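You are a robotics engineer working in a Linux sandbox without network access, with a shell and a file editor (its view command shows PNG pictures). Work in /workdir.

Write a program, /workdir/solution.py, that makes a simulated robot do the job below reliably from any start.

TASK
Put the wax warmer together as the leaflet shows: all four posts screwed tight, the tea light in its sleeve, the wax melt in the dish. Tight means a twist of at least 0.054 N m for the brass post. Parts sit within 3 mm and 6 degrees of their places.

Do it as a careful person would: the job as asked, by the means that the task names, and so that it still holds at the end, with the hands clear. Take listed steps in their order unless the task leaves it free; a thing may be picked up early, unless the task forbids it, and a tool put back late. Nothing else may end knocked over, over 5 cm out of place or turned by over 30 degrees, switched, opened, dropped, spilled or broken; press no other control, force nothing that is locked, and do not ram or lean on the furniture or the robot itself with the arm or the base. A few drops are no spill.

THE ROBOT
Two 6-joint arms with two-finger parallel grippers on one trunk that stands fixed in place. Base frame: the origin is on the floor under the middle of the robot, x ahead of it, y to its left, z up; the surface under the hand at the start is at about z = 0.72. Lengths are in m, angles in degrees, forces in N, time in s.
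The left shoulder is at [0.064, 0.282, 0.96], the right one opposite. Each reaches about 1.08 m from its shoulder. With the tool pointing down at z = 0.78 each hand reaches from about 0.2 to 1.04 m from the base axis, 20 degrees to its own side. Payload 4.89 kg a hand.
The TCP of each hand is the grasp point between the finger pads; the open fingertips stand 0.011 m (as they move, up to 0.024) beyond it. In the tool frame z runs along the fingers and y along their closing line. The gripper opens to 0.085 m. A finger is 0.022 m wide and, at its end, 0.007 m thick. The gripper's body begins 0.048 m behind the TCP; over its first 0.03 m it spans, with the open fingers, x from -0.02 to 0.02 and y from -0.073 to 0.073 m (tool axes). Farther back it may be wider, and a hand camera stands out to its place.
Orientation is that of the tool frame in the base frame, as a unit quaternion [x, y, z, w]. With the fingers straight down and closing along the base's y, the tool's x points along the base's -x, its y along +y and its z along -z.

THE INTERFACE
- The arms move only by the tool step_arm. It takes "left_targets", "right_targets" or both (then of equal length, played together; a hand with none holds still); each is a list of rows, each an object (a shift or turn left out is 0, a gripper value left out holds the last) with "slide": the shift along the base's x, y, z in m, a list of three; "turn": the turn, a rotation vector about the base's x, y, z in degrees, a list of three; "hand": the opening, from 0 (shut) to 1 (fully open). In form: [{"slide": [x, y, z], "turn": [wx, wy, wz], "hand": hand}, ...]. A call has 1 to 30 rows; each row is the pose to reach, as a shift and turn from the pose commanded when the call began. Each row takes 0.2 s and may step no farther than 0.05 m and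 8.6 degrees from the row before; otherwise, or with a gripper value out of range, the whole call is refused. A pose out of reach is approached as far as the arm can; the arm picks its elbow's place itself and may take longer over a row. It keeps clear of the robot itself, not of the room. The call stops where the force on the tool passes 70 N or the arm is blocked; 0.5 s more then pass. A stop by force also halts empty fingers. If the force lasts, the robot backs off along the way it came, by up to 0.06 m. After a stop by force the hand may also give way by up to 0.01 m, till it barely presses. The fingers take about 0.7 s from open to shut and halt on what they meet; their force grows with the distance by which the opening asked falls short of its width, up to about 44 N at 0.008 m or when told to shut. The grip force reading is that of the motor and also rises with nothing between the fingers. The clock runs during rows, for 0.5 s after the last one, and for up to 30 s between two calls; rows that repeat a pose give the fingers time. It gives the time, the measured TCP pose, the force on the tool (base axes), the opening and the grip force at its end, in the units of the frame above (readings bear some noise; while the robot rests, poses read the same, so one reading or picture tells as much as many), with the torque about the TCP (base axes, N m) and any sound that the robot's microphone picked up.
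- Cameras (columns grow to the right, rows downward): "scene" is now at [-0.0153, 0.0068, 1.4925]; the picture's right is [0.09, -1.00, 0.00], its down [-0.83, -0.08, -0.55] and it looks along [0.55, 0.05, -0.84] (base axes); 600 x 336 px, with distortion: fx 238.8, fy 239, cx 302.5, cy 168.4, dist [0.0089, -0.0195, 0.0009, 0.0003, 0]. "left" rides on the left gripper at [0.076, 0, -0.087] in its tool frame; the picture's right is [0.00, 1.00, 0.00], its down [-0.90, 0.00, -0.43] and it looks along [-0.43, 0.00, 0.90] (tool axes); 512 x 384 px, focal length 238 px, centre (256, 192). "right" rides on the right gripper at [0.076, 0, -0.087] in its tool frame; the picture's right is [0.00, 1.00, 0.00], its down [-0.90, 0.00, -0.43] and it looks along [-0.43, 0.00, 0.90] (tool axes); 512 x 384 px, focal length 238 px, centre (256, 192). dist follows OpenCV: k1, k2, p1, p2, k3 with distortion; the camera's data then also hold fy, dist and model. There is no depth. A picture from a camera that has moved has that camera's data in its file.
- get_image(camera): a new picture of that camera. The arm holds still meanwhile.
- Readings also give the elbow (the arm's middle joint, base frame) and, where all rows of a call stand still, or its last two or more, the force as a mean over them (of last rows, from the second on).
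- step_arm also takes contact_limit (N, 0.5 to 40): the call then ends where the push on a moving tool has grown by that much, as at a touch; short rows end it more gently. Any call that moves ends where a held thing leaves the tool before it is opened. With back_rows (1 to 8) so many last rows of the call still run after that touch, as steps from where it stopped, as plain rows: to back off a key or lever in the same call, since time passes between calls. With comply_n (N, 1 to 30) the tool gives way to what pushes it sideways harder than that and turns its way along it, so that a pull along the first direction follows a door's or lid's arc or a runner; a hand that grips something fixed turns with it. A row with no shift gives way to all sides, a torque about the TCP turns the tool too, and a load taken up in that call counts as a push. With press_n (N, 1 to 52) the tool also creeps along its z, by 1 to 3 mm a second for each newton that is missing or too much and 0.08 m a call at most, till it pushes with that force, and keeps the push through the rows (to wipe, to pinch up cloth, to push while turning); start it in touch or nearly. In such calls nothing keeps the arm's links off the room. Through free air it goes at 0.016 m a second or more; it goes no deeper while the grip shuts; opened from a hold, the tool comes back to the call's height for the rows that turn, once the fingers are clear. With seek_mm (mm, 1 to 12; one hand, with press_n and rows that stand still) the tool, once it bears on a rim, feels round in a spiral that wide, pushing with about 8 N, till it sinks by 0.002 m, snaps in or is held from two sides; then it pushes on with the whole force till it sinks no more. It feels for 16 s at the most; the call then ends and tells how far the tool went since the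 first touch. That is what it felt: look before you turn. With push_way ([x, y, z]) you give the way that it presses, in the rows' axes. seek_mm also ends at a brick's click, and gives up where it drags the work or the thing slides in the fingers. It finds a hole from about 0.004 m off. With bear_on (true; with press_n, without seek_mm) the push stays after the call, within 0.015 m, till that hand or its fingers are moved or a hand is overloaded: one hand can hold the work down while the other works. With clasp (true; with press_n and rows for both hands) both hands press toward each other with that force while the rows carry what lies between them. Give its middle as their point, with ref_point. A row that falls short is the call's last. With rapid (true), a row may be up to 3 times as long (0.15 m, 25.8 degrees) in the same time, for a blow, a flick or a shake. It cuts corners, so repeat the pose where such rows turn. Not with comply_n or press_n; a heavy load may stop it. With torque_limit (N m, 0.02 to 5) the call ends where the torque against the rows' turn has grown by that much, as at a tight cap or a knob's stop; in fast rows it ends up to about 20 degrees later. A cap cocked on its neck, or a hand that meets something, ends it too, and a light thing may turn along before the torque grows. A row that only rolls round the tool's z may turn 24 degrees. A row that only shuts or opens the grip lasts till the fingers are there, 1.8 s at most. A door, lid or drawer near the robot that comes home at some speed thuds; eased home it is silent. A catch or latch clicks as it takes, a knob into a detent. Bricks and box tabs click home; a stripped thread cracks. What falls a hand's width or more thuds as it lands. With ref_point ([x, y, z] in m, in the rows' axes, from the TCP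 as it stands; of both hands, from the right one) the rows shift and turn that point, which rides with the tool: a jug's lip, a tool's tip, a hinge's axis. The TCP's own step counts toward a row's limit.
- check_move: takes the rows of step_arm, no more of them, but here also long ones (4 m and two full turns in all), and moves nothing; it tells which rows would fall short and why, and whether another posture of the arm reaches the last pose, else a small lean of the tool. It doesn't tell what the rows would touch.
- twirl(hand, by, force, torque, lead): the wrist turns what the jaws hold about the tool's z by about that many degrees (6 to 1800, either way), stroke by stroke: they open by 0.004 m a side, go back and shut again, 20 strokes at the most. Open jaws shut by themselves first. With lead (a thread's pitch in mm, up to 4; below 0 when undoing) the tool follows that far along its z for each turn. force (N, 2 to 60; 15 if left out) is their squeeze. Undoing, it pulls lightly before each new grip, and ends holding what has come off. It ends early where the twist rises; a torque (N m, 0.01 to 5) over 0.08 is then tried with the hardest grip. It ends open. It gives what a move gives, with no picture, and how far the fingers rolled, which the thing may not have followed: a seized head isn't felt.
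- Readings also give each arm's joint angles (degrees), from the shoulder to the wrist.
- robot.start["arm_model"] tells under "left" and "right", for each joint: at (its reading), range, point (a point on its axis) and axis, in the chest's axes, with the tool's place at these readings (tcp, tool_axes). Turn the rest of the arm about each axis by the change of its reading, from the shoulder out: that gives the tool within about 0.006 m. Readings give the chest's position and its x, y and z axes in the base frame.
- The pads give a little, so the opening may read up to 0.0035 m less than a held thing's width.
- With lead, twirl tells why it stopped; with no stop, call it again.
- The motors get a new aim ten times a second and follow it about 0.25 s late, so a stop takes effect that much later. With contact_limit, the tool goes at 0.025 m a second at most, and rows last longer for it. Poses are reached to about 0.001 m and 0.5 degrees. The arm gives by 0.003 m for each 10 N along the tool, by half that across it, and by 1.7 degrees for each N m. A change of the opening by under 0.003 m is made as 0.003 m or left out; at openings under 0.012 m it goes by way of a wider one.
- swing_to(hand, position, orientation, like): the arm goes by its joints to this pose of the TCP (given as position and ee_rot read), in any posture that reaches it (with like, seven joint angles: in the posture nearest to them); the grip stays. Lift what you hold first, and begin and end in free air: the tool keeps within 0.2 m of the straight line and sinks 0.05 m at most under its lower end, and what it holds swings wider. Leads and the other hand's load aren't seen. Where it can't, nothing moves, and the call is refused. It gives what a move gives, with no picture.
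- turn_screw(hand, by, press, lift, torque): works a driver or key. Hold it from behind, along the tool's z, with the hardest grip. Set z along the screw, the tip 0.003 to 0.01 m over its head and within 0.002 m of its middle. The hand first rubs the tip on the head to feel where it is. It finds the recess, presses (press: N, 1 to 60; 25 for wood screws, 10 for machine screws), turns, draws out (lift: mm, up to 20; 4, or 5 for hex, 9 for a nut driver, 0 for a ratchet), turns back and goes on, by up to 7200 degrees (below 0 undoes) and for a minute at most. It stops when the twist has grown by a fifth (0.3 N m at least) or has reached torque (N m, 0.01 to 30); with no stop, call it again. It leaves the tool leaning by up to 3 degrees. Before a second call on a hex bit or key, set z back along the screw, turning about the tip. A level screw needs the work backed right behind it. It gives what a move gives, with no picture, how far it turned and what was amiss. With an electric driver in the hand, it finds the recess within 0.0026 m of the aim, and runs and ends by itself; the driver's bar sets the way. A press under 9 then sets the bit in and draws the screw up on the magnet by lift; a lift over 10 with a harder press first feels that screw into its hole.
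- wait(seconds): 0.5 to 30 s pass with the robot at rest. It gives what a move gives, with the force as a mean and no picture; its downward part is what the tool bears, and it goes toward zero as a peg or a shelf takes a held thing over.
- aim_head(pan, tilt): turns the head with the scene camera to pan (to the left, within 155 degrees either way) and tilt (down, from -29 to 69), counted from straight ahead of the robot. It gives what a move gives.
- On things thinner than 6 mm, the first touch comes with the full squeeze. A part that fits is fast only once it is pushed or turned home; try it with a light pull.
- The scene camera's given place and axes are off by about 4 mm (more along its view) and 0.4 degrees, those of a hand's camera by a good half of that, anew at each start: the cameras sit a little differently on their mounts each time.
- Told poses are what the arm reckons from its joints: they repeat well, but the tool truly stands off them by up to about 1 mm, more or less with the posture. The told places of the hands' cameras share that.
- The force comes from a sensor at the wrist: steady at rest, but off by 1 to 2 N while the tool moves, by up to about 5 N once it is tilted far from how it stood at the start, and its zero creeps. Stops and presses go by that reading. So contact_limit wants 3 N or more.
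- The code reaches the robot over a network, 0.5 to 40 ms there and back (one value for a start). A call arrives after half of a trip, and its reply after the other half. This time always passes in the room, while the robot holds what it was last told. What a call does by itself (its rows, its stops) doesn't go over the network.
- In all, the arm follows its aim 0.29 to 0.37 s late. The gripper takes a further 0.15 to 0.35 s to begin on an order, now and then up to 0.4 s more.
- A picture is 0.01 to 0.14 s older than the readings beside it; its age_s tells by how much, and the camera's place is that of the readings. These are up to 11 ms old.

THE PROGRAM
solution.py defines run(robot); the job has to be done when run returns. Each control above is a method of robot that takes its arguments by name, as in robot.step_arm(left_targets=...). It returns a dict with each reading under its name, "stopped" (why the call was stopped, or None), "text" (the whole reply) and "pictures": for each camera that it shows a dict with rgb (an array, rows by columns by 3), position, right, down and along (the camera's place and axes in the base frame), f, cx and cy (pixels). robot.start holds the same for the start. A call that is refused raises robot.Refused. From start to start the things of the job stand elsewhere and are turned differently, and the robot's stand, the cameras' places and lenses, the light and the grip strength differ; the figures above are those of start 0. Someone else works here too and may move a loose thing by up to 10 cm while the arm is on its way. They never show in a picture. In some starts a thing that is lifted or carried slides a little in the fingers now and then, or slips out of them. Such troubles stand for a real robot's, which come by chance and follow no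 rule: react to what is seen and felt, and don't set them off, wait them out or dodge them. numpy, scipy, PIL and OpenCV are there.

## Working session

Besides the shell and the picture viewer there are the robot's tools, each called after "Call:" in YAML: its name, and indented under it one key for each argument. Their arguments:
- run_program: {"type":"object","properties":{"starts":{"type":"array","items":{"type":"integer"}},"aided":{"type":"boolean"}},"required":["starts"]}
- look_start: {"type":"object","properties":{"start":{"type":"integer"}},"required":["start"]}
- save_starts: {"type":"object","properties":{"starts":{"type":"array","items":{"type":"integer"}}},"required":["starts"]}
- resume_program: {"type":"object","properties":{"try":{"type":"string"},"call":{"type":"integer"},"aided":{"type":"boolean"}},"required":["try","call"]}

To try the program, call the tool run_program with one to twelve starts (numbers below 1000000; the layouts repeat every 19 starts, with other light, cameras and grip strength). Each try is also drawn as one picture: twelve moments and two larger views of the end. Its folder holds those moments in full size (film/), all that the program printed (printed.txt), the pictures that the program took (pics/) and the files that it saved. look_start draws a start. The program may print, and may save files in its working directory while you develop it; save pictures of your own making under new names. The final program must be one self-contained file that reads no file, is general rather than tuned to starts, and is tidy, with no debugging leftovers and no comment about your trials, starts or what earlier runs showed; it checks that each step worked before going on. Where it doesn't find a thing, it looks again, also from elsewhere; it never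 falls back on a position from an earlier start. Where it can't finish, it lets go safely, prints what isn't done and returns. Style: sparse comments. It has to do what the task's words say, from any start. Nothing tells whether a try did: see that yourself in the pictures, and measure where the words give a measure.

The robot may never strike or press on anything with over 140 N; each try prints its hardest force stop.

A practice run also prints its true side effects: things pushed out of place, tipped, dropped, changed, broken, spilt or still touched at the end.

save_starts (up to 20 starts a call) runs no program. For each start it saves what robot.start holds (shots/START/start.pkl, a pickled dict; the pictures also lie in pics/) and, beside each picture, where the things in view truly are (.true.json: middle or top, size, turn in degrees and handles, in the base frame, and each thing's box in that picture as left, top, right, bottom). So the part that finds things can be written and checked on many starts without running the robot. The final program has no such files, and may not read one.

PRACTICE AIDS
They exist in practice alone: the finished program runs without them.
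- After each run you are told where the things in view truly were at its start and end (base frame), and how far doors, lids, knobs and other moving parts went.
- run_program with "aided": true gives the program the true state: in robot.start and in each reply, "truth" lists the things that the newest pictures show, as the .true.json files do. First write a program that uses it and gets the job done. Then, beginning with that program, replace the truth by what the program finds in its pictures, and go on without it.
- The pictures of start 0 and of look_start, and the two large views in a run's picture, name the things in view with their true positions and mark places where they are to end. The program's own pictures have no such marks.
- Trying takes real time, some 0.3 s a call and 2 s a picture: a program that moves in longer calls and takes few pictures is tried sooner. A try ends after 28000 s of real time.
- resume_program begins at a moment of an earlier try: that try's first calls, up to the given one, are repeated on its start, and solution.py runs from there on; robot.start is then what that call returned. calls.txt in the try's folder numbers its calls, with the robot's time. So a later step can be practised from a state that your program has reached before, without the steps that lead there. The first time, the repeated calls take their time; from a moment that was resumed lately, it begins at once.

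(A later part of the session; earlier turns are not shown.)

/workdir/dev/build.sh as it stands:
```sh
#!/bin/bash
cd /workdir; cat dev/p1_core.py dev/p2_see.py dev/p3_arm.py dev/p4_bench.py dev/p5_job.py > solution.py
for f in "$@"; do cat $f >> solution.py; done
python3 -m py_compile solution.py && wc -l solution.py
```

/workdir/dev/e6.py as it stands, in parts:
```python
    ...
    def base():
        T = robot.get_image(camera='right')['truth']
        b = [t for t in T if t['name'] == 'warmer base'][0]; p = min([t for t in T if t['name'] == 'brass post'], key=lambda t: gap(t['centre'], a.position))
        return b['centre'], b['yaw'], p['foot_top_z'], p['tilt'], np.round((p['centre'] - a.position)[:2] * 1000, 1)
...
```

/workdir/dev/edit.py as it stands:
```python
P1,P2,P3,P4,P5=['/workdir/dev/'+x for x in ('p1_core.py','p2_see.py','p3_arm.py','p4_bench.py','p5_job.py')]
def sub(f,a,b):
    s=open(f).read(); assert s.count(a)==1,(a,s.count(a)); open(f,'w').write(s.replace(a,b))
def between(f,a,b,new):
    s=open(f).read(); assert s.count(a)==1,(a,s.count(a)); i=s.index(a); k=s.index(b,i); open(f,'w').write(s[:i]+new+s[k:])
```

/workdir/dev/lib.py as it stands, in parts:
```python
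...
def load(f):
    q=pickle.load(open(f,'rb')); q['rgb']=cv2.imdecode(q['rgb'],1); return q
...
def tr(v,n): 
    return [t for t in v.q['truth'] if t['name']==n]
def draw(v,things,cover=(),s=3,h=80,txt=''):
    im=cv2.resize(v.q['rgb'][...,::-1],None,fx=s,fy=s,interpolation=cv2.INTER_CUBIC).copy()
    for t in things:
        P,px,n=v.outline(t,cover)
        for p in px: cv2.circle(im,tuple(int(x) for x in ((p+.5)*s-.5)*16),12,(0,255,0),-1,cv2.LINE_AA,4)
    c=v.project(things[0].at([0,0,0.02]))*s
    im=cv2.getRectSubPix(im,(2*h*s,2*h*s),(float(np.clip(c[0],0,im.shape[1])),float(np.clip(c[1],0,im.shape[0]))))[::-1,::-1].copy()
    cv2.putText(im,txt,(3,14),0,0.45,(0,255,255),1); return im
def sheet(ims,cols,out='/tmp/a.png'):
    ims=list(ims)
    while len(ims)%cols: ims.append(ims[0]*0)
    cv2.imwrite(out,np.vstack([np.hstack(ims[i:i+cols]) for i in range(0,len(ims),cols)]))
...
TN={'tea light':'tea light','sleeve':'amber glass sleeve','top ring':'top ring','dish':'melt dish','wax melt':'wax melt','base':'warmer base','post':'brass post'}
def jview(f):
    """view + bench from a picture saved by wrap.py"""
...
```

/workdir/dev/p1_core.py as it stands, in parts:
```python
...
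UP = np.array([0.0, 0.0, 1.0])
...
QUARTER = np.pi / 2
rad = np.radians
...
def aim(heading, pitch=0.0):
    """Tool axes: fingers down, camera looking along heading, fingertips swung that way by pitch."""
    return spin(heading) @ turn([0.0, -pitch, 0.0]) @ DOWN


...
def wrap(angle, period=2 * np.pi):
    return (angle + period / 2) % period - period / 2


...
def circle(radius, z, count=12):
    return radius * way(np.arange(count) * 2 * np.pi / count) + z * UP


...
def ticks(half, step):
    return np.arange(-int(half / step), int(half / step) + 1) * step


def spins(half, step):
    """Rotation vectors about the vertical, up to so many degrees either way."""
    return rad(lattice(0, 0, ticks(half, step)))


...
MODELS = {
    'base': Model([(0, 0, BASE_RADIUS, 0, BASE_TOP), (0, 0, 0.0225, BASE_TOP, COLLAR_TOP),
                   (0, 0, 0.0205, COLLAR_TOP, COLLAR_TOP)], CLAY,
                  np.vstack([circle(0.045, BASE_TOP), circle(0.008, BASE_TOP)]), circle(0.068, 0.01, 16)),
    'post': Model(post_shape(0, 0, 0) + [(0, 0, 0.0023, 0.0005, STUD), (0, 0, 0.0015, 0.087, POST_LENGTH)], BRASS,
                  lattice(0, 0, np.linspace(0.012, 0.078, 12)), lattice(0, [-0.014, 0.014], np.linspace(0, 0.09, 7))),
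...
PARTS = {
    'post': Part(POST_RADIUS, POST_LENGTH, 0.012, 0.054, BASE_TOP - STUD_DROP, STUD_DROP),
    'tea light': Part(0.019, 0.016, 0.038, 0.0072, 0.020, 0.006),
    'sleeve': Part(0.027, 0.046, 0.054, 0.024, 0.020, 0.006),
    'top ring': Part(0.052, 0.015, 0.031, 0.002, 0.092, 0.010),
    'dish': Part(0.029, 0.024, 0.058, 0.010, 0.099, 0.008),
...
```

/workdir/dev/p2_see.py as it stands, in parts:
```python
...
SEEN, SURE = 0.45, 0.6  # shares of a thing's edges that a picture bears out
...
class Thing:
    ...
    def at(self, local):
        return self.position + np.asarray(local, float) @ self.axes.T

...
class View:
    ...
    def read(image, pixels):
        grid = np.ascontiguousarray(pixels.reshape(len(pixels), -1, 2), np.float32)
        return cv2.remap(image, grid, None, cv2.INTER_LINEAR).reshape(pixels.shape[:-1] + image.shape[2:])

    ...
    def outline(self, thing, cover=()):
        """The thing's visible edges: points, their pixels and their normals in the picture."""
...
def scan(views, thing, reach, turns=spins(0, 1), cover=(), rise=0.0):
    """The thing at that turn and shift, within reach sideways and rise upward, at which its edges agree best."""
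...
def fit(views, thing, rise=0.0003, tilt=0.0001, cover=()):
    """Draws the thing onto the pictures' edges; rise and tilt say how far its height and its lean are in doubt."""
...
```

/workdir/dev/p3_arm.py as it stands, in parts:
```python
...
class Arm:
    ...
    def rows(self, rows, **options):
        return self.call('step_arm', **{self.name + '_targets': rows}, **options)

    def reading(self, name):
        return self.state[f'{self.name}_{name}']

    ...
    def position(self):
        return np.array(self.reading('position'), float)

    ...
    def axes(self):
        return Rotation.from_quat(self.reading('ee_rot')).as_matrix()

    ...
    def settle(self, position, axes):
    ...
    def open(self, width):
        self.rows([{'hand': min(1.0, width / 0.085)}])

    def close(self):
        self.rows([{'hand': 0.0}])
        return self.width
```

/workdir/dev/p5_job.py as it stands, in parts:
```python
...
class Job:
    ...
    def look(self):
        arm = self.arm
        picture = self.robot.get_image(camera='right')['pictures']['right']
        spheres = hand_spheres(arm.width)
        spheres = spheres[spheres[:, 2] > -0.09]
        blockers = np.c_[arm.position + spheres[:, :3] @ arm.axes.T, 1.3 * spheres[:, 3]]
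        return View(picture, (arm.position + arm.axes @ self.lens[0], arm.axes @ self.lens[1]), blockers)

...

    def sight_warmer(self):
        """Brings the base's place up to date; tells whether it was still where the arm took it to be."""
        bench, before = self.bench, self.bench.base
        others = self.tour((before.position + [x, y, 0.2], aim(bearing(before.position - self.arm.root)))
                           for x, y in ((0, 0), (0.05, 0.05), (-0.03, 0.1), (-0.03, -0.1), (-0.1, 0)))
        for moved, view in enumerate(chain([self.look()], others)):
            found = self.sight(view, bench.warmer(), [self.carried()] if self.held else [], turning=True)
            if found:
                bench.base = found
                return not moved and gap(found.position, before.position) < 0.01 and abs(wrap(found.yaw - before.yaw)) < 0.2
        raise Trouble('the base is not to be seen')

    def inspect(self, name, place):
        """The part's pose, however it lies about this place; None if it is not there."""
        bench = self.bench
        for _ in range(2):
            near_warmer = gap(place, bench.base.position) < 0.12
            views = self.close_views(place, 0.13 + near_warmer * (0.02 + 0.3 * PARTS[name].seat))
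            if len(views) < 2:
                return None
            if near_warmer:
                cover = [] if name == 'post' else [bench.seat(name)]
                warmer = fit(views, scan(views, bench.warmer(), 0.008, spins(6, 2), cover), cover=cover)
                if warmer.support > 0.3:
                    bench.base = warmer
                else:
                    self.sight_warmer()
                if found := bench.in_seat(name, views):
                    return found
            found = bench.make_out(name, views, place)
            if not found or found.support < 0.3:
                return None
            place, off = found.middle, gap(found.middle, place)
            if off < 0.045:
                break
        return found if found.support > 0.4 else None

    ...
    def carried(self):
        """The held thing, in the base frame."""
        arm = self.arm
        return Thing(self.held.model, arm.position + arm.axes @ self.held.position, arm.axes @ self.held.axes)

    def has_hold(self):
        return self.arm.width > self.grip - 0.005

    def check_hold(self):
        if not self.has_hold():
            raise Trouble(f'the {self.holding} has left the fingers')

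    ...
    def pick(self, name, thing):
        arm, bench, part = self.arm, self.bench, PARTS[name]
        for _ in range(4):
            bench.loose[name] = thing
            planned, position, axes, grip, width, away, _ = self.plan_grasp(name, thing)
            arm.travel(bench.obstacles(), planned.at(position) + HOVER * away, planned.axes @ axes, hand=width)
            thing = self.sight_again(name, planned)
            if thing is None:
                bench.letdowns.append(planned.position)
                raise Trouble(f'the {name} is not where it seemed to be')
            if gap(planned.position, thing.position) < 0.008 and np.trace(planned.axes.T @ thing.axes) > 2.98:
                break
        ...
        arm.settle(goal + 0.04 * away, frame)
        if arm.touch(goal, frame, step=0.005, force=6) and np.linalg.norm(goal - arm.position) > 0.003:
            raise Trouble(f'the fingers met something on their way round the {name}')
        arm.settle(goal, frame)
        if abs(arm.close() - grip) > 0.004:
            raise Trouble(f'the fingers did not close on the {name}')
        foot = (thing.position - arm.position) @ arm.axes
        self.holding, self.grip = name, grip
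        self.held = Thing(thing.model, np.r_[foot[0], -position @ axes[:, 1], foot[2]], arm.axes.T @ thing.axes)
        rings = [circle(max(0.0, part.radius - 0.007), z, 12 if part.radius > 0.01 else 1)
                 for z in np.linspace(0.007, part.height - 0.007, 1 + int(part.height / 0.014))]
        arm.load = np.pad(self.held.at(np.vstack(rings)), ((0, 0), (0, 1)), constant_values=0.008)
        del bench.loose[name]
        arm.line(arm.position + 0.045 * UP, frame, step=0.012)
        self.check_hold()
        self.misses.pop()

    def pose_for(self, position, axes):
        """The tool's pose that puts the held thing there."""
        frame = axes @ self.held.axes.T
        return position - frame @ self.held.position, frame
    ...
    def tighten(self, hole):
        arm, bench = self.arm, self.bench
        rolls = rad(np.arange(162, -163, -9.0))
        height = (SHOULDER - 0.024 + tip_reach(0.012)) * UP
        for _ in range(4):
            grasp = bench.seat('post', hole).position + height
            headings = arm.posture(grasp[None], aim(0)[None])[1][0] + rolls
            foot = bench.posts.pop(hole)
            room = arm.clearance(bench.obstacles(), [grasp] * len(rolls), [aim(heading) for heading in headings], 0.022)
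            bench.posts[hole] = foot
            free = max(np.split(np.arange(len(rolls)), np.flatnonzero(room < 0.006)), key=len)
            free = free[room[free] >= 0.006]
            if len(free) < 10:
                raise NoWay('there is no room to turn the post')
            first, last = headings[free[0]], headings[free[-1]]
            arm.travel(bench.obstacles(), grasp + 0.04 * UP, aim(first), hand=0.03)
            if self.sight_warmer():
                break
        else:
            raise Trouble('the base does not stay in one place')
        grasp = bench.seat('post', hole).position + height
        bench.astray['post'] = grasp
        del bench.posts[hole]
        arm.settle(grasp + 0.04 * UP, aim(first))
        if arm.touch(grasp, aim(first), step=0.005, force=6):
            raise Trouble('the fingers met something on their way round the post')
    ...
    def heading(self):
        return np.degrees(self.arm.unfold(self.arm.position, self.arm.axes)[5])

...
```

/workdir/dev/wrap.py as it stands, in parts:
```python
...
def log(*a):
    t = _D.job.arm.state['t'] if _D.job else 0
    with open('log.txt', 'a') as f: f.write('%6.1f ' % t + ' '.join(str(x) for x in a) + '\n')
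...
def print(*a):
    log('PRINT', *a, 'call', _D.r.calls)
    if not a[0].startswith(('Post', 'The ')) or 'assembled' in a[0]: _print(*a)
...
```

```bash
cd /workdir; cat > /tmp/t.py <<'EOF'
exec(open('/workdir/dev/lib.py').read())
ims=[]
for f in sorted(glob.glob('runs/042*/*place_sight_warmer.pkl')):
    q=load(f); j=q['job']
    if j['holding']!='top ring': continue
    v,b=jview(f); st=q['state']; A=Rotation.from_quat(st['right_ee_rot']).as_matrix()
    T=Thing(MODELS['top ring'],st['right_position']+A@j['held'][0],A@j['held'][1])
    t=tr(v,'top ring')[0]; tb=tr(v,'warmer base')[0]
    F=fit([v],scan([v],T,0.006,spins(12,2),rise=0.003),0.003,0.05)
    e=lambda X:((np.array(t['centre'])-X.at([0,0,0.0075]))@A*1000, round(np.degrees(wrap(rad(t['yaw']+45)-X.yaw,QUARTER)),1))
    print(f[9:22],'true-held',*e(T),'tilt',t.get('tilt'),'| true-fit',*e(F),'s %.2f'%F.support,'fit tilt',np.degrees(F.axes[:,2]@A)[:2], 'base yaw err %.1f'%np.degrees(wrap(rad(tb['yaw']+45)-b.base.yaw,QUARTER)))
    if '112' in f or '119' in f or '110' in f: ims.append(draw(v,[T],s=1,h=190,txt=f[9:22]))
sheet(ims,3)
EOF
python3 /tmp/t.py
```

```text
start103/044_ true-held [ 0.97  0.21 -0.24] -0.5 tilt 0 | true-fit [0.28 0.13 0.36] -0.0 s 0.73 fit tilt [-0.04  0.39] base yaw err 0.2
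start109/047_ true-held [ 0.27  0.3  -0.86] -0.5 tilt 0 | true-fit [-0.63  0.49 -0.1 ] 0.0 s 0.74 fit tilt [-0.03  0.31] base yaw err 0.5
start110/034_ true-held [ 0.15 -0.32 -0.8 ] -0.2 tilt 0 | true-fit [-0.14 -0.29 -0.67] -0.2 s 0.70 fit tilt [-0.19 -0.2 ] base yaw err 0.3
start111/040_ true-held [0.51 0.02 4.66] -1.9 tilt 1 | true-fit [ 0.16 -0.23  0.4 ] -0.1 s 0.69 fit tilt [ 0.   -0.17] base yaw err 0.1
start112/060_ true-held [-0.85  0.39  2.65] 5.8 tilt 0 | true-fit [-0.56  0.2   0.18] 0.4 s 0.71 fit tilt [-0.21 -0.48] base yaw err 0.1
start112/066_ true-held [-0.72 -0.48 -0.22] 1.0 tilt 0 | true-fit [ 0.14 -0.53  0.23] 0.2 s 0.67 fit tilt [-0.58 -0.03] base yaw err -0.2
start113/048_ true-held [-0.13 -0.28 -0.4 ] 0.4 tilt 0 | true-fit [-0.49 -0.33 -0.03] 0.3 s 0.70 fit tilt [0.25 0.17] base yaw err 0.1
start114/039_ true-held [ 0.35 -0.28 -0.32] -0.1 tilt 0 | true-fit [-0.59 -0.3   0.03] 0.6 s 0.74 fit tilt [-0.11 -0.15] base yaw err -0.1
start115/034_ true-held [ 0.28  0.28 -1.19] -0.7 tilt 0 | true-fit [-0.82  0.21 -1.01] 0.1 s 0.77 fit tilt [0.11 0.12] base yaw err -0.0
start116/034_ true-held [-0.53  0.32 -0.88] 0.3 tilt 0 | true-fit [-0.57  0.31 -0.35] -0.2 s 0.72 fit tilt [ 0.33 -0.23] base yaw err 0.3
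start117/039_ true-held [-0.98  0.    0.42] 0.3 tilt 1 | true-fit [-0.3   0.26  0.79] -0.2 s 0.73 fit tilt [-0.03 -0.17] base yaw err 0.4
start118/034_ true-held [0.13 0.47 0.5 ] 0.4 tilt 0 | true-fit [-0.31  0.52  0.56] 0.4 s 0.72 fit tilt [ 0.01 -0.04] base yaw err 0.7
start119/042_ true-held [0.53 0.52 1.08] -4.3 tilt 0 | true-fit [-0.59  0.39 -0.43] -0.3 s 0.73 fit tilt [ 0.1  -0.37] base yaw err -0.1
start119/048_ true-held [0.55 0.71 1.97] -4.6 tilt 0 | true-fit [-0.19  0.57 -1.05] -0.2 s 0.76 fit tilt [-0.08 -0.37] base yaw err -2.1
start119/054_ true-held [-0.56 -0.92 -1.28] 0.5 tilt 0 | true-fit [-0.38 -1.   -1.34] -0.4 s 0.74 fit tilt [-0.2   0.05] base yaw err -2.0
```

View /tmp/a.png

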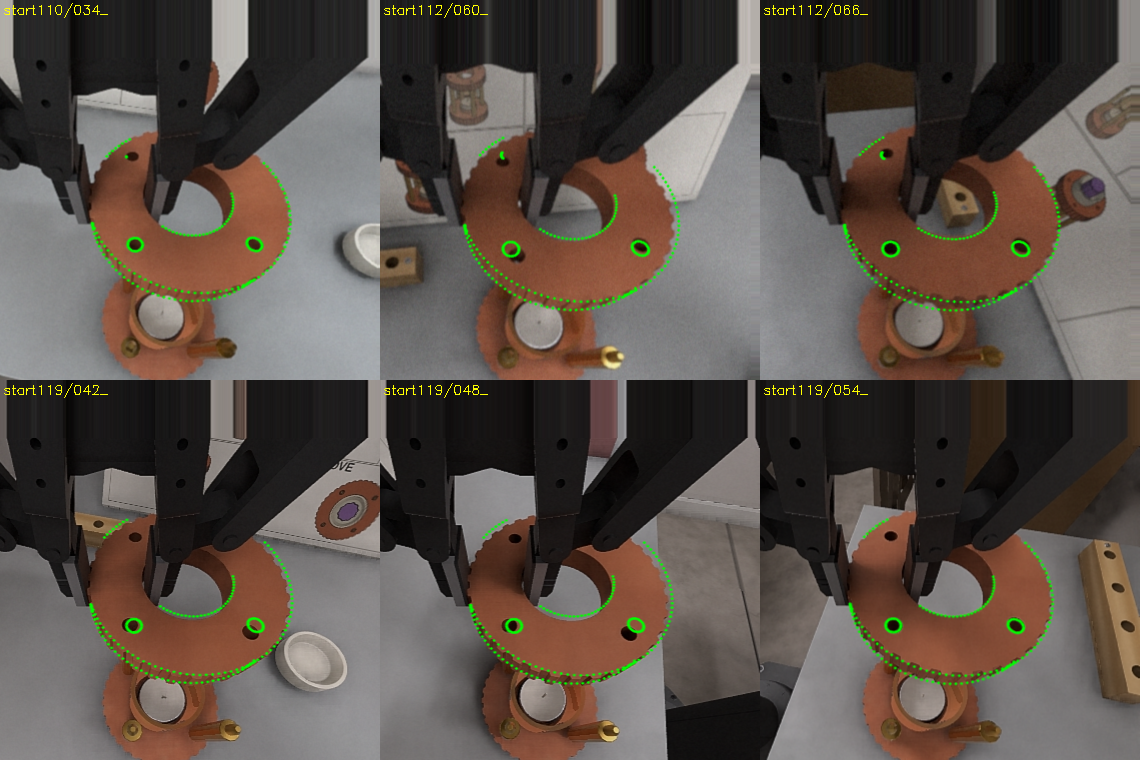

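```bash
cd /workdir; cat > /tmp/t.py <<'EOF'
exec(open('/workdir/dev/lib.py').read())
from collections import defaultdict
R=defaultdict(list)
for f in sorted(glob.glob('runs/042*/*place_sight_warmer.pkl')+glob.glob('runs/030*/*place_sight_warmer.pkl')):
    q=load(f); j=q['job']; n=j['holding']
    v,b=jview(f); st=q['state']; A=Rotation.from_quat(st['right_ee_rot']).as_matrix()
    T=Thing(MODELS[n],st['right_position']+A@j['held'][0],A@j['held'][1]); h=PARTS[n].height/2
    ts=tr(v,TN[n])
    if not ts: continue
    t=min(ts,key=lambda t:np.linalg.norm(t['centre']-T.at([0,0,h])))
    turns=spins(12,2) if n=='top ring' else rad(ticks(12,2))[:,None]*A[:,1]
    F=fit([v],scan([v],T,0.006,turns,rise=0.006),0.003,0.03); U=fit([v],T,0.001,0.01)
    e=lambda X:((np.array(t['centre'])-X.at([0,0,h]))@A*1000)
    R[n].append((f[5:22],e(T),t.get('tilt'),e(F),F.support,np.degrees(np.arccos(F.axes[2,2])),U.support,len(v.outline(T)[0])))
for n,r in R.items():
    a=np.array([x[1] for x in r]); b=np.array([x[3] for x in r]); s=np.array([x[4] for x in r])
    print(n,len(r),'held med|e|',np.median(abs(a),0),'fit med',np.median(b,0),'p90',np.quantile(abs(b),.9,axis=0),'support',np.quantile(s,[0,.1,.5]),'pts',np.median([x[7] for x in r]))
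    for x in r:
        if np.linalg.norm(x[1])>2.5 or np.linalg.norm(x[3])>3 or x[2]>2: print('   ',x[0],x[1],'tilt',x[2],'| fit',x[3],'s %.2f tilt %.1f unmoved %.2f'%x[4:7])
EOF
python3 /tmp/t.py
```

```text
post 86 held med|e| [0.58 0.26 0.59] fit med [ 1.88 -0.08 -3.27] p90 [3.92 0.72 5.82] support [0.51 0.75 0.91] pts 67.0
    030_start58/007_p [-1.51 -0.68 -0.4 ] tilt 0 | fit [ 0.3  -0.15 -6.51] s 0.86 tilt 1.7 unmoved 0.86
    030_start58/010_p [-0.96  0.45 -0.73] tilt 0 | fit [ 0.28  0.7  -3.95] s 0.92 tilt 1.7 unmoved 0.92
    030_start58/013_p [-0.72 -0.07 -0.79] tilt 0 | fit [ 1.51  0.26 -5.78] s 0.89 tilt 0.1 unmoved 0.86
    030_start58/016_p [-0.4   0.12 -1.01] tilt 0 | fit [ 2.14  0.34 -8.07] s 0.64 tilt 0.6 unmoved 0.69
    030_start62/011_p [-1.09  0.14  0.01] tilt 0 | fit [ 0.73  0.42 -4.18] s 0.98 tilt 0.5 unmoved 0.98
    030_start64/007_p [-0.85  0.25  0.82] tilt 0 | fit [ 1.82  0.08 -3.99] s 0.99 tilt 1.4 unmoved 0.99
    030_start64/010_p [-0.05 -0.19  0.19] tilt 0 | fit [ 3.45  0.07 -1.64] s 0.85 tilt 4.5 unmoved 0.94
    030_start64/021_p [ 0.17 -0.13  0.1 ] tilt 1 | fit [ 5.1  -0.7  -5.76] s 0.87 tilt 5.3 unmoved 0.79
    030_start65/007_p [-0.56 -0.4  -0.21] tilt 0 | fit [ 2.08 -0.36 -3.53] s 0.99 tilt 1.2 unmoved 0.99
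    030_start65/010_p [-0.23 -0.23 -0.59] tilt 0 | fit [ 3.57 -0.34 -3.2 ] s 0.89 tilt 4.8 unmoved 0.93
    030_start65/016_p [-0.58 -0.34 -0.88] tilt 0 | fit [ 2.24 -0.43 -3.12] s 0.88 tilt 3.2 unmoved 0.94
    030_start66/007_p [-0.89  0.48 -0.06] tilt 0 | fit [ 2.18  0.45 -8.57] s 0.90 tilt 2.0 unmoved 0.81
    030_start66/016_p [-0.33 -0.03 -0.93] tilt 0 | fit [ 2.96  0.1  -2.82] s 0.79 tilt 5.1 unmoved 0.85
    030_start67/016_p [-1.42 -0.08  1.24] tilt 0 | fit [ 0.85 -0.31 -3.61] s 0.89 tilt 0.6 unmoved 0.88
    030_start68/007_p [-1.07 -0.45 -0.62] tilt 0 | fit [ 1.06 -0.44 -4.59] s 0.98 tilt 0.6 unmoved 0.98
    030_start68/010_p [-0.61  0.17 -0.85] tilt 0 | fit [ 1.94 -0.1  -7.36] s 0.86 tilt 0.4 unmoved 0.85
    030_start68/013_p [-1.08 -0.97 -0.11] tilt 0 | fit [ 2.76 -0.89 -4.76] s 0.86 tilt 3.0 unmoved 0.85
    030_start68/016_p [-1.25  0.19 -0.24] tilt 0 | fit [ 2.56 -0.09 -3.88] s 0.84 tilt 4.8 unmoved 0.82
    030_start73/007_p [-0.75 -0.04 -0.13] tilt 0 | fit [ 1.32  0.15 -3.56] s 0.88 tilt 0.5 unmoved 0.87
    030_start73/010_p [-0.55  0.02  0.05] tilt 0 | fit [ 3.29 -0.26 -3.48] s 0.93 tilt 4.5 unmoved 0.93
    030_start73/013_p [-0.23  0.35 -0.66] tilt 0 | fit [ 2.71  0.1  -3.27] s 0.97 tilt 2.9 unmoved 0.96
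    030_start73/016_p [-0.14 -0.07 -0.  ] tilt 0 | fit [ 3.47 -0.1  -2.4 ] s 0.82 tilt 5.6 unmoved 0.85
    030_start76/007_p [-0.89 -0.13  0.12] tilt 0 | fit [ 0.7  -0.17 -4.77] s 0.97 tilt 1.9 unmoved 0.99
    030_start76/010_p [-0.82  0.12 -0.3 ] tilt 1 | fit [ 2.34  0.17 -3.99] s 0.95 tilt 3.8 unmoved 0.95
    030_start76/013_p [-1.   -0.08 -0.83] tilt 0 | fit [ 2.78 -0.14 -3.56] s 0.97 tilt 4.8 unmoved 0.97
    030_start79/007_p [-1.56 -0.77  0.51] tilt 0 | fit [-0.03 -0.73 -3.02] s 0.99 tilt 2.1 unmoved 0.99
    030_start79/010_p [-0.88 -0.08 -0.45] tilt 0 | fit [ 1.13 -0.35 -3.31] s 0.90 tilt 1.1 unmoved 0.91
    030_start79/013_p [-1.43  0.42 -0.58] tilt 0 | fit [ 0.95  0.19 -4.12] s 0.99 tilt 1.2 unmoved 0.99
    042_start103/007_ [-1.08 -0.68  0.53] tilt 0 | fit [ 1.79 -0.47 -3.92] s 0.97 tilt 1.1 unmoved 0.97
    042_start103/023_ [ 0.45 -0.    0.12] tilt 2 | fit [ 3.7   0.35 -1.22] s 0.78 tilt 5.6 unmoved 0.53
    042_start109/007_ [-0.52 -0.14  0.7 ] tilt 0 | fit [ 1.53 -0.16 -3.88] s 0.95 tilt 1.3 unmoved 0.96
    042_start109/026_ [-0.47 -0.46 -0.82] tilt 21 | fit [ 1.29 -1.41  0.38] s 0.73 tilt 22.0 unmoved 0.65
    042_start109/029_ [-0.64  0.37  0.06] tilt 0 | fit [ 4.02  0.02 -5.87] s 0.74 tilt 6.0 unmoved 0.78
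    042_start110/007_ [ 0.04  0.65 -0.82] tilt 0 | fit [ 2.08  0.18 -6.16] s 0.97 tilt 0.4 unmoved 0.98
    042_start110/010_ [-0.23  0.11 -1.22] tilt 0 | fit [ 2.76 -0.31 -6.12] s 0.93 tilt 2.9 unmoved 0.92
    042_start110/013_ [ 0.02 -0.59 -1.46] tilt 0 | fit [ 3.96 -0.67 -5.46] s 0.85 tilt 4.9 unmoved 0.96
    042_start110/016_ [ 0.06 -0.06 -0.87] tilt 1 | fit [ 3.94 -0.42 -4.49] s 0.74 tilt 5.2 unmoved 0.85
    042_start111/013_ [-0.55 -0.47 -1.21] tilt 0 | fit [-0.2  -0.39 -3.07] s 0.92 tilt 1.9 unmoved 0.86
    042_start111/016_ [-0.62 -0.05  0.45] tilt 0 | fit [ 2.42 -0.23 -2.19] s 0.94 tilt 4.8 unmoved 0.94
    042_start111/022_ [-0.32 -0.29 -0.49] tilt 0 | fit [ 3.37 -0.65 -2.64] s 0.81 tilt 5.5 unmoved 0.83
    042_start112/033_ [-0.23 -0.8  -1.71] tilt 3 | fit [ 2.43 -0.83 -3.27] s 0.51 tilt 3.0 unmoved 0.37
    042_start112/036_ [-1.07  0.04 -0.21] tilt 0 | fit [ 3.27 -0.17 -5.05] s 0.91 tilt 5.0 unmoved 0.90
    042_start112/039_ [ 0.28  0.16 -0.7 ] tilt 1 | fit [ 5.65 -0.06 -4.72] s 0.73 tilt 8.7 unmoved 0.86
    042_start112/042_ [ 7.95 -0.35 15.57] tilt 1 | fit [ 3.47 -0.48  6.12] s 0.77 tilt 9.8 unmoved 0.63
    042_start113/007_ [-0.95  0.01 -0.4 ] tilt 0 | fit [-0.15 -0.14 -3.16] s 0.98 tilt 2.0 unmoved 0.99
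    042_start113/025_ [-0.69  0.15 -0.63] tilt 0 | fit [ 2.28 -0.1  -3.85] s 0.81 tilt 3.0 unmoved 0.79
    042_start114/015_ [-0.39 -0.22 -1.  ] tilt 0 | fit [ 2.54 -0.39 -3.38] s 0.81 tilt 3.3 unmoved 0.86
    042_start114/018_ [ 1.35 -0.14  1.28] tilt 1 | fit [ 4.01 -0.27 -3.14] s 0.94 tilt 4.8 unmoved 0.99
    042_start114/021_ [ 0.04 -0.33 -0.54] tilt 0 | fit [ 2.28 -0.38 -3.11] s 0.87 tilt 1.5 unmoved 0.86
    042_start115/007_ [-0.72  0.21 -0.95] tilt 0 | fit [ 2.29  0.16 -4.05] s 0.81 tilt 3.1 unmoved 0.86
    042_start115/010_ [-0.49  0.59 -0.8 ] tilt 0 | fit [ 0.79  0.32 -3.28] s 0.95 tilt 0.4 unmoved 0.94
    042_start115/016_ [-0.1  -0.41 -2.01] tilt 0 | fit [ 3.9  -0.3  -5.74] s 0.71 tilt 5.2 unmoved 0.76
    042_start116/007_ [-0.48  0.54 -0.41] tilt 0 | fit [ 0.14  0.33 -3.56] s 0.97 tilt 2.3 unmoved 0.96
    042_start116/010_ [-0.19  0.02 -1.11] tilt 0 | fit [ 3.33 -0.07 -4.5 ] s 0.95 tilt 4.2 unmoved 0.96
    042_start116/013_ [-0.43  0.47 -1.1 ] tilt 0 | fit [ 2.39  0.63 -2.34] s 0.99 tilt 4.3 unmoved 0.99
    042_start116/016_ [-0.56  0.02 -0.62] tilt 0 | fit [ 3.97 -0.31 -2.99] s 0.71 tilt 7.2 unmoved 0.79
    042_start117/007_ [ 0.02  0.83 -0.08] tilt 1 | fit [ 2.13  1.3  -4.77] s 0.99 tilt 1.0 unmoved 0.96
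    042_start117/010_ [-0.43  0.26  0.53] tilt 1 | fit [ 1.57  0.5  -2.93] s 0.82 tilt 0.8 unmoved 0.85
    042_start117/013_ [0.58 0.13 0.04] tilt 0 | fit [ 4.44  0.69 -5.33] s 0.97 tilt 2.7 unmoved 0.97
    042_start117/016_ [ 0.28 -0.15 -0.7 ] tilt 0 | fit [ 3.52  0.18 -3.61] s 0.87 tilt 3.4 unmoved 0.94
    042_start118/010_ [-0.    1.28 -0.53] tilt 0 | fit [ 1.92  1.04 -5.23] s 0.94 tilt 0.4 unmoved 0.90
    042_start118/013_ [ 0.4  -0.27 -0.6 ] tilt 0 | fit [ 3.12 -0.22 -3.02] s 0.96 tilt 2.7 unmoved 0.99
    042_start118/016_ [ 0.71  0.59 -1.57] tilt 0 | fit [ 5.18  0.16 -6.97] s 0.72 tilt 5.0 unmoved 0.86
    042_start119/016_ [-0.04 -0.46 -0.36] tilt 0 | fit [ 1.66 -0.35 -2.73] s 0.88 tilt 3.1 unmoved 0.90
tea light 21 held med|e| [0.56 0.34 0.71] fit med [ 0.4  -0.18 -0.31] p90 [1.07 0.71 1.54] support [0.62 0.71 0.78] pts 85.0
    030_start68/025_p [-0.56 -0.45 -0.73] tilt 3 | fit [-0.04 -0.3  -1.39] s 0.76 tilt 2.0 unmoved 0.74
sleeve 21 held med|e| [0.35 0.3  0.72] fit med [-0.58  0.07 -0.32] p90 [0.98 0.55 0.97] support [0.5  0.74 0.79] pts 167.0
    042_start114/032_ [-0.42  0.04 13.78] tilt 1 | fit [-6.14  0.1   8.09] s 0.50 tilt 1.5 unmoved 0.24
    042_start118/027_ [1.02 0.97 4.69] tilt 0 | fit [0.41 1.12 0.3 ] s 0.83 tilt 0.3 unmoved 0.33
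top ring 24 held med|e| [0.39 0.32 0.83] fit med [-0.31  0.    0.02] p90 [0.79 0.63 1.07] support [0.68 0.69 0.72] pts 220.5
    030_start64/039_p [-0.48 -0.57  3.93] tilt 0 | fit [-0.19 -0.68  1.13] s 0.74 tilt 0.2 unmoved 0.37
    042_start111/040_ [0.51 0.02 4.66] tilt 1 | fit [ 0.17 -0.21  0.33] s 0.71 tilt 0.8 unmoved 0.33
    042_start112/060_ [-0.85  0.39  2.65] tilt 0 | fit [-0.53  0.22  0.15] s 0.70 tilt 0.4 unmoved 0.32
dish 21 held med|e| [0.47 0.12 0.66] fit med [-0.29  0.01 -0.7 ] p90 [0.68 0.64 1.31] support [0.69 0.73 0.79] pts 188.0
wax melt 21 held med|e| [0.26 0.3  0.61] fit med [ 1.14 -0.13 -2.21] p90 [2.34 0.97 3.46] support [0.35 0.45 0.52] pts 86.0
    030_start58/057_p [-0.96  0.4  -0.62] tilt 1 | fit [ 0.79  0.55 -3.12] s 0.51 tilt 2.5 unmoved 0.42
    030_start66/048_p [-0.25  0.13 -0.51] tilt 0 | fit [ 3.67 -0.97 -5.22] s 0.35 tilt 1.8 unmoved 0.44
    030_start68/053_p [ 0.02 -0.36 -1.24] tilt 0 | fit [ 1.72  0.21 -3.2 ] s 0.60 tilt 1.7 unmoved 0.58
    042_start103/058_ [ 0.46  0.02 -0.62] tilt 0 | fit [ 2.34 -0.5  -3.26] s 0.57 tilt 0.7 unmoved 0.58
    042_start114/053_ [ 0.27  0.07 -0.92] tilt 0 | fit [ 2.83  0.4  -4.01] s 0.56 tilt 1.5 unmoved 0.50
    042_start116/048_ [ 0.44 -0.13 -0.54] tilt 1 | fit [ 1.82  0.24 -2.92] s 0.52 tilt 1.1 unmoved 0.56
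    042_start119/068_ [-0.81 -0.3  -1.25] tilt 0 | fit [ 0.98 -1.21 -3.46] s 0.45 tilt 0.7 unmoved 0.45
```

```bash
cd /workdir; cat > /tmp/e.py <<'EOF'
exec(open('/workdir/dev/edit.py').read())
sub(P5, '''    def sight_warmer(self):''', '''    def sight_warmer(self, view):''')
sub(P5, "enumerate(chain([self.look()], others))", "enumerate(chain([view], others))")
sub(P5, '''                else:
                    self.sight_warmer()
''', '''                else:
                    self.sight_warmer(self.look())
''')
sub(P5, '''            self.check_hold()
            if self.sight_warmer():
''', '''            self.check_hold()
            view = self.look()
            if name != 'post':
                self.sight_held(view)
            if self.sight_warmer(view):
''')
sub(P5, '''hand=0.03)
            if self.sight_warmer():
''', '''hand=0.03)
            if self.sight_warmer(self.look()):
''')
sub(P5, '''        self.held = Thing(thing.model, np.r_[foot[0], -position @ axes[:, 1], foot[2]], arm.axes.T @ thing.axes)
        rings = [circle(max(0.0, part.radius - 0.007), z, 12 if part.radius > 0.01 else 1)
                 for z in np.linspace(0.007, part.height - 0.007, 1 + int(part.height / 0.014))]
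        arm.load = np.pad(self.held.at(np.vstack(rings)), ((0, 0), (0, 1)), constant_values=0.008)
''', '''        self.note_held(np.r_[foot[0], -position @ axes[:, 1], foot[2]], arm.axes.T @ thing.axes)
''')
sub(P5, '''        arm, bench, part = self.arm, self.bench, PARTS[name]
        for _ in range(4):
            bench.loose[name] = thing''', '''        arm, bench = self.arm, self.bench
        for _ in range(4):
            bench.loose[name] = thing''')
sub(P5, '''    def has_hold(self):''', '''    def note_held(self, position, axes):
        part = PARTS[self.holding]
        self.held = Thing(MODELS[self.holding], position, axes)
        rings = [circle(max(0.0, part.radius - 0.007), z, 12 if part.radius > 0.01 else 1)
                 for z in np.linspace(0.007, part.height - 0.007, 1 + int(part.height / 0.014))]
        self.arm.load = np.pad(self.held.at(np.vstack(rings)), ((0, 0), (0, 1)), constant_values=0.008)

    def sight_held(self, view):
        """Corrects the held thing's pose if the picture shows that it has slid in the fingers."""
        arm, believed = self.arm, self.carried()
        turns = rad(ticks(14, 2))[:, None] * (UP if self.holding == 'top ring' else arm.axes[:, 1])
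        found = fit([view], scan([view], believed, 0.008, turns, rise=0.016), 0.003, 0.03)
        if found.support > max(SURE, fit([view], believed, 0.001, 0.01).support + 0.15):
            self.note_held((found.position - arm.position) @ arm.axes, arm.axes.T @ found.axes)

    def has_hold(self):''')
EOF
python3 /tmp/e.py; cat > /tmp/t.py <<'EOF'
exec(open('/workdir/dev/lib.py').read())
import time
for f in sorted(glob.glob('runs/042*/*place_sight_warmer.pkl')+glob.glob('runs/030*/*place_sight_warmer.pkl')):
    q=load(f); j=q['job']; n=j['holding']
    if n=='post': continue
    v,b=jview(f); st=q['state']; A=Rotation.from_quat(st['right_ee_rot']).as_matrix()
    J=Job.__new__(Job); J.arm=Arm.__new__(Arm); J.arm.name='right'; J.arm.state=st; J.holding=n; J.held=old=Thing(MODELS[n],*j['held'])
    T=J.carried(); h=PARTS[n].height/2; t=tr(v,TN[n])[0]; t0=time.time(); J.sight_held(v); F=J.carried()
    e=lambda X:((np.array(t['centre'])-X.at([0,0,h]))@A*1000)
    if J.held is not old or np.linalg.norm(e(T))>2.5: print(f[5:22],n,e(T),t.get('tilt'),'->',J.held is not old,e(F),'tilt %.1f'%np.degrees(np.arccos(F.axes[2,2])),'yaw %.1f'%np.degrees(wrap(rad(t['yaw']+45)-F.yaw,QUARTER)),'%.1fs'%(time.time()-t0))
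EOF
python3 /tmp/t.py
cat > /tmp/exp.py <<'EOF'

def _th(s, first, last):
    arm = s.arm; home = arm.position
    def one(limit, press, step, grip=True, n=8):
        arm.open(0.022)
        if s.heading() - last < 100:
            back = first - s.heading()
            arm.rows([{'turn': [0, 0, a]} for a in [*np.linspace(0, back, int(abs(back) / 23) + 2)[1:], back]]); arm.settle(home, aim(rad(first)))
        if grip: arm.close()
        h = s.heading(); o = dict(press_n=press) if press else {}
        r = arm.rows([{'turn': [0, 0, -step * (k + 1)]} for k in range(n)], torque_limit=limit, **o)
        log('EXP', 'grip' if grip else 'open', 'limit', limit, 'press', press, 'step', step, 'turned %.0f' % (h - s.heading()), r['stopped'], 'M', arm.reading('moment')[2], 'z %.4f' % arm.position[2])
    for limit in (0.02, 0.03, 0.04): one(limit, 0, 5, False, 16)
    for press in (0, 3, 6):
        for limit in (0.06, 0.07, 0.08, 0.09, 0.11): one(limit, press, 5)
    for limit in (0.07, 0.08, 0.09, 0.11, 0.13): one(limit, 3, 20, n=4)
    raise RuntimeError('end')
Job.twist_home = _th
EOF
python3 dev/res.py runs/042_start117/008_*.pkl one; dev/build.sh dev/wrap.py /tmp/resume.py /tmp/exp.py; grep "pic 8 " runs/042_start117/log.txt; cat > /tmp/fix.py <<'EOF'
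EOF
python3 - <<'EOF'
import pickle; q=pickle.load(open('/workdir/runs/042_start117/008_tighten_sight_warmer.pkl','rb')); print(q['job']['posts'], q['job']['astray'])
EOF
```

```text
030_start64/039_p top ring [-0.48 -0.57  3.93] 0 -> True [-0.19 -0.68  1.13] tilt 0.2 yaw -0.4 3.2s
042_start111/040_ top ring [0.51 0.02 4.66] 1 -> True [ 0.17 -0.21  0.33] tilt 0.8 yaw -0.2 3.0s
042_start112/060_ top ring [-0.85  0.39  2.65] 0 -> True [-0.53  0.22  0.15] tilt 0.4 yaw 0.4 3.6s
042_start113/055_ dish [-0.43 -0.06  1.3 ] 0 -> True [-0.66 -0.14 -1.04] tilt 0.6 yaw -44.7 2.9s
042_start114/032_ sleeve [-0.42  0.04 13.78] 1 -> True [-0.43  0.3  -0.37] tilt 1.1 yaw 10.7 2.4s
042_start118/027_ sleeve [1.02 0.97 4.69] 0 -> True [0.41 1.12 0.3 ] tilt 0.3 yaw -33.5 2.3s
042_start119/042_ top ring [0.53 0.52 1.08] 0 -> True [-0.58  0.39 -0.43] tilt 0.3 yaw -0.3 3.6s
042_start119/048_ top ring [0.55 0.71 1.97] 0 -> True [-0.18  0.56 -1.07] tilt 0.4 yaw -0.2 3.4s
1657 solution.py
  86.3 pic 8 tighten_sight_warmer call 44
{1: 0.0155} {'post': array([0.50518433, 0.07530921, 0.78076445])}
```

Call:
resume_program:
  try: "042_start117"
  call: 44
  aided: true

```text
start 117: the program ran to its end; ended at 244 s after 98 calls; force stops 0; side effects: ww post4 is still touched; picture: runs/043_start117/film.png
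truly, at the start (base frame, m): warmer base middle [0.475, 0.048, 0.733], turned 87.0 degrees; tea light middle [0.588, 0.142, 0.728], turned 49.0 degrees; amber glass sleeve middle [0.749, 0.313, 0.743], turned -121.0 degrees; top ring middle [0.516, -0.155, 0.727], turned 19.0 degrees; melt dish middle [0.598, 0.039, 0.732], turned 49.0 degrees; wax melt middle [0.367, -0.155, 0.73], turned 6.0 degrees; brass post middle [0.64, 0.287, 0.769], turned -90.0 degrees; brass post middle [0.64, 0.239, 0.769], turned -90.0 degrees; brass post middle [0.64, 0.191, 0.769], turned -90.0 degrees; brass post middle [0.64, 0.143, 0.769], turned -90.0 degrees; wax warmer leaflet middle [0.797, 0.015, 0.848], turned -91.0 degrees; wax melt box middle [0.425, -0.385, 0.736], turned -88.0 degrees; address label middle [0.618, -0.465, 0.795], turned -90.0 degrees; cedar candle tin middle [0.51, -0.46, 0.741], turned -90.0 degrees; label feeder middle [0.656, -0.465, 0.757], turned -90.0 degrees; knobbed pot lid middle [0.53, 0.6, 1.286], turned -15.0 degrees
truly, at the end (base frame, m): warmer base middle [0.464, 0.072, 0.733], turned 51.0 degrees; tea light middle [0.588, 0.142, 0.728], turned 49.0 degrees; amber glass sleeve middle [0.749, 0.313, 0.743], turned -121.0 degrees; top ring middle [0.516, -0.155, 0.727], turned 19.0 degrees; melt dish middle [0.598, 0.039, 0.732], turned 49.0 degrees; wax melt middle [0.367, -0.155, 0.73], turned 6.0 degrees; brass post middle [0.64, 0.287, 0.769], turned -90.0 degrees; brass post middle [0.64, 0.239, 0.769], turned -90.0 degrees; brass post middle [0.64, 0.191, 0.769], turned -90.0 degrees; brass post middle [0.504, 0.076, 0.778], turned -144.0 degrees; wax warmer leaflet middle [0.797, 0.015, 0.848], turned -91.0 degrees
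e 1428, in screw
    twists.append(self.twist_home(first, last))
                  ~~~~~~~~~~~~~~~^^^^^^^^^^^^^
  File "solution.py", line 1656, in _th
    raise RuntimeError('end')
RuntimeError: end
```

```bash
cd /workdir; grep "EXP" runs/043_start117/log.txt | cut -c1-200; grep "   turn" runs/043_start117/log.txt | head -7
```

```text
 150.6 EXP open limit 0.02 press 0 step 5 turned 80 None M -0.01 z 0.8070
 155.3 EXP open limit 0.03 press 0 step 5 turned 80 None M -0.01 z 0.8063
 163.3 EXP open limit 0.04 press 0 step 5 turned 80 None M -0.01 z 0.8068
 166.5 EXP grip limit 0.06 press 0 step 5 turned 3 stopped in row 3 (right hand): the torque grew by the amount asked; the commanded pose is now the measured one M -0.06 z 0.8068
 170.0 EXP grip limit 0.07 press 0 step 5 turned 6 stopped in row 3 (right hand): the torque grew by the amount asked; the commanded pose is now the measured one M -0.08 z 0.8066
 173.6 EXP grip limit 0.08 press 0 step 5 turned 2 stopped in row 2 (right hand): the torque grew by the amount asked; the commanded pose is now the measured one M -0.09 z 0.8067
 177.4 EXP grip limit 0.09 press 0 step 5 turned 4 stopped in row 3 (right hand): the torque grew by the amount asked; the commanded pose is now the measured one M -0.1 z 0.8067
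 183.4 EXP grip limit 0.11 press 0 step 5 turned 40 None M 0.04 z 0.8070
 186.9 EXP grip limit 0.06 press 3 step 5 turned 4 stopped in row 3 (right hand): the torque grew by the amount asked; the commanded pose is now the measured one M -0.07 z 0.8069
 190.2 EXP grip limit 0.07 press 3 step 5 turned 1 stopped in row 2 (right hand): the torque grew by the amount asked; the commanded pose is now the measured one M -0.05 z 0.8069
 193.5 EXP grip limit 0.08 press 3 step 5 turned 1 stopped in row 2 (right hand): the torque grew by the amount asked; the commanded pose is now the measured one M -0.06 z 0.8069
 196.8 EXP grip limit 0.09 press 3 step 5 turned 1 stopped in row 2 (right hand): the torque grew by the amount asked; the commanded pose is now the measured one M -0.05 z 0.8070
 200.1 EXP grip limit 0.11 press 3 step 5 turned 1 stopped in row 2 (right hand): the torque grew by the amount asked; the commanded pose is now the measured one M -0.06 z 0.8070
 203.3 EXP grip limit 0.06 press 6 step 5 turned 1 stopped in row 2 (right hand): the torque grew by the amount asked; the commanded pose is now the measured one M -0.06 z 0.8071
 206.7 EXP grip limit 0.07 press 6 step 5 turned 1 stopped in row 2 (right hand): the torque grew by the amount asked; the commanded pose is now the measured one M -0.06 z 0.8070
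 210.0 EXP grip limit 0.08 press 6 step 5 turned 2 stopped in row 2 (right hand): the torque grew by the amount asked; the commanded pose is now the measured one M -0.06 z 0.8070
 214.0 EXP grip limit 0.09 press 6 step 5 turned 11 stopped in row 3 (right hand): the torque grew by the amount asked; the commanded pose is now the measured one M -0.05 z 0.8067
 218.8 EXP grip limit 0.11 press 6 step 5 turned 23 stopped in row 6 (right hand): the torque grew by the amount asked; the commanded pose is now the measured one M -0.07 z 0.8065
 221.9 EXP grip limit 0.07 press 3 step 20 turned 2 stopped in row 2 (right hand): the torque grew by the amount asked; the commanded pose is now the measured one M -0.06 z 0.8066
 225.3 EXP grip limit 0.08 press 3 step 20 turned 12 stopped in row 3 (right hand): the torque grew by the amount asked; the commanded pose is now the measured one M -0.1 z 0.8061
 228.6 EXP grip limit 0.09 press 3 step 20 turned 5 stopped in row 2 (right hand): the torque grew by the amount asked; the commanded pose is now the measured one M -0.05 z 0.8061
 232.6 EXP grip limit 0.11 press 3 step 20 turned 52 stopped in row 4 (right hand): the torque grew by the amount asked; the commanded pose is now the measured one M -0.1 z 0.8061
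 243.5 EXP grip limit 0.13 press 3 step 20 turned 80 None M 0.09 z 0.8064
 103.0    turn 14 -322.0 False h -124 M 0.01 z 0.8160 [0.3, -0.4, 3.4]
 113.8    turn 14 -322.0 False h -124 M 0.01 z 0.8139 [-0.7, -0.8, 5.6]
 124.3    turn 14 -322.0 False h -123 M 0.01 z 0.8118 [-1.6, -0.8, 5.0]
 134.6    turn 14 -322.0 False h -124 M 0.0 z 0.8087 [-0.8, -0.5, 5.3]
 145.6    turn 29 -319.0 True h 65 M -0.06 z 0.8066 [0.7, 0.2, 0.0]
 186.9    turn 8 -40 True h 59 M -0.07 z 0.8069 [0.0, -0.5, 0.1]
 190.2    turn 8 -40 True h 58 M -0.05 z 0.8069 [0.4, 0.0, 0.2]
```

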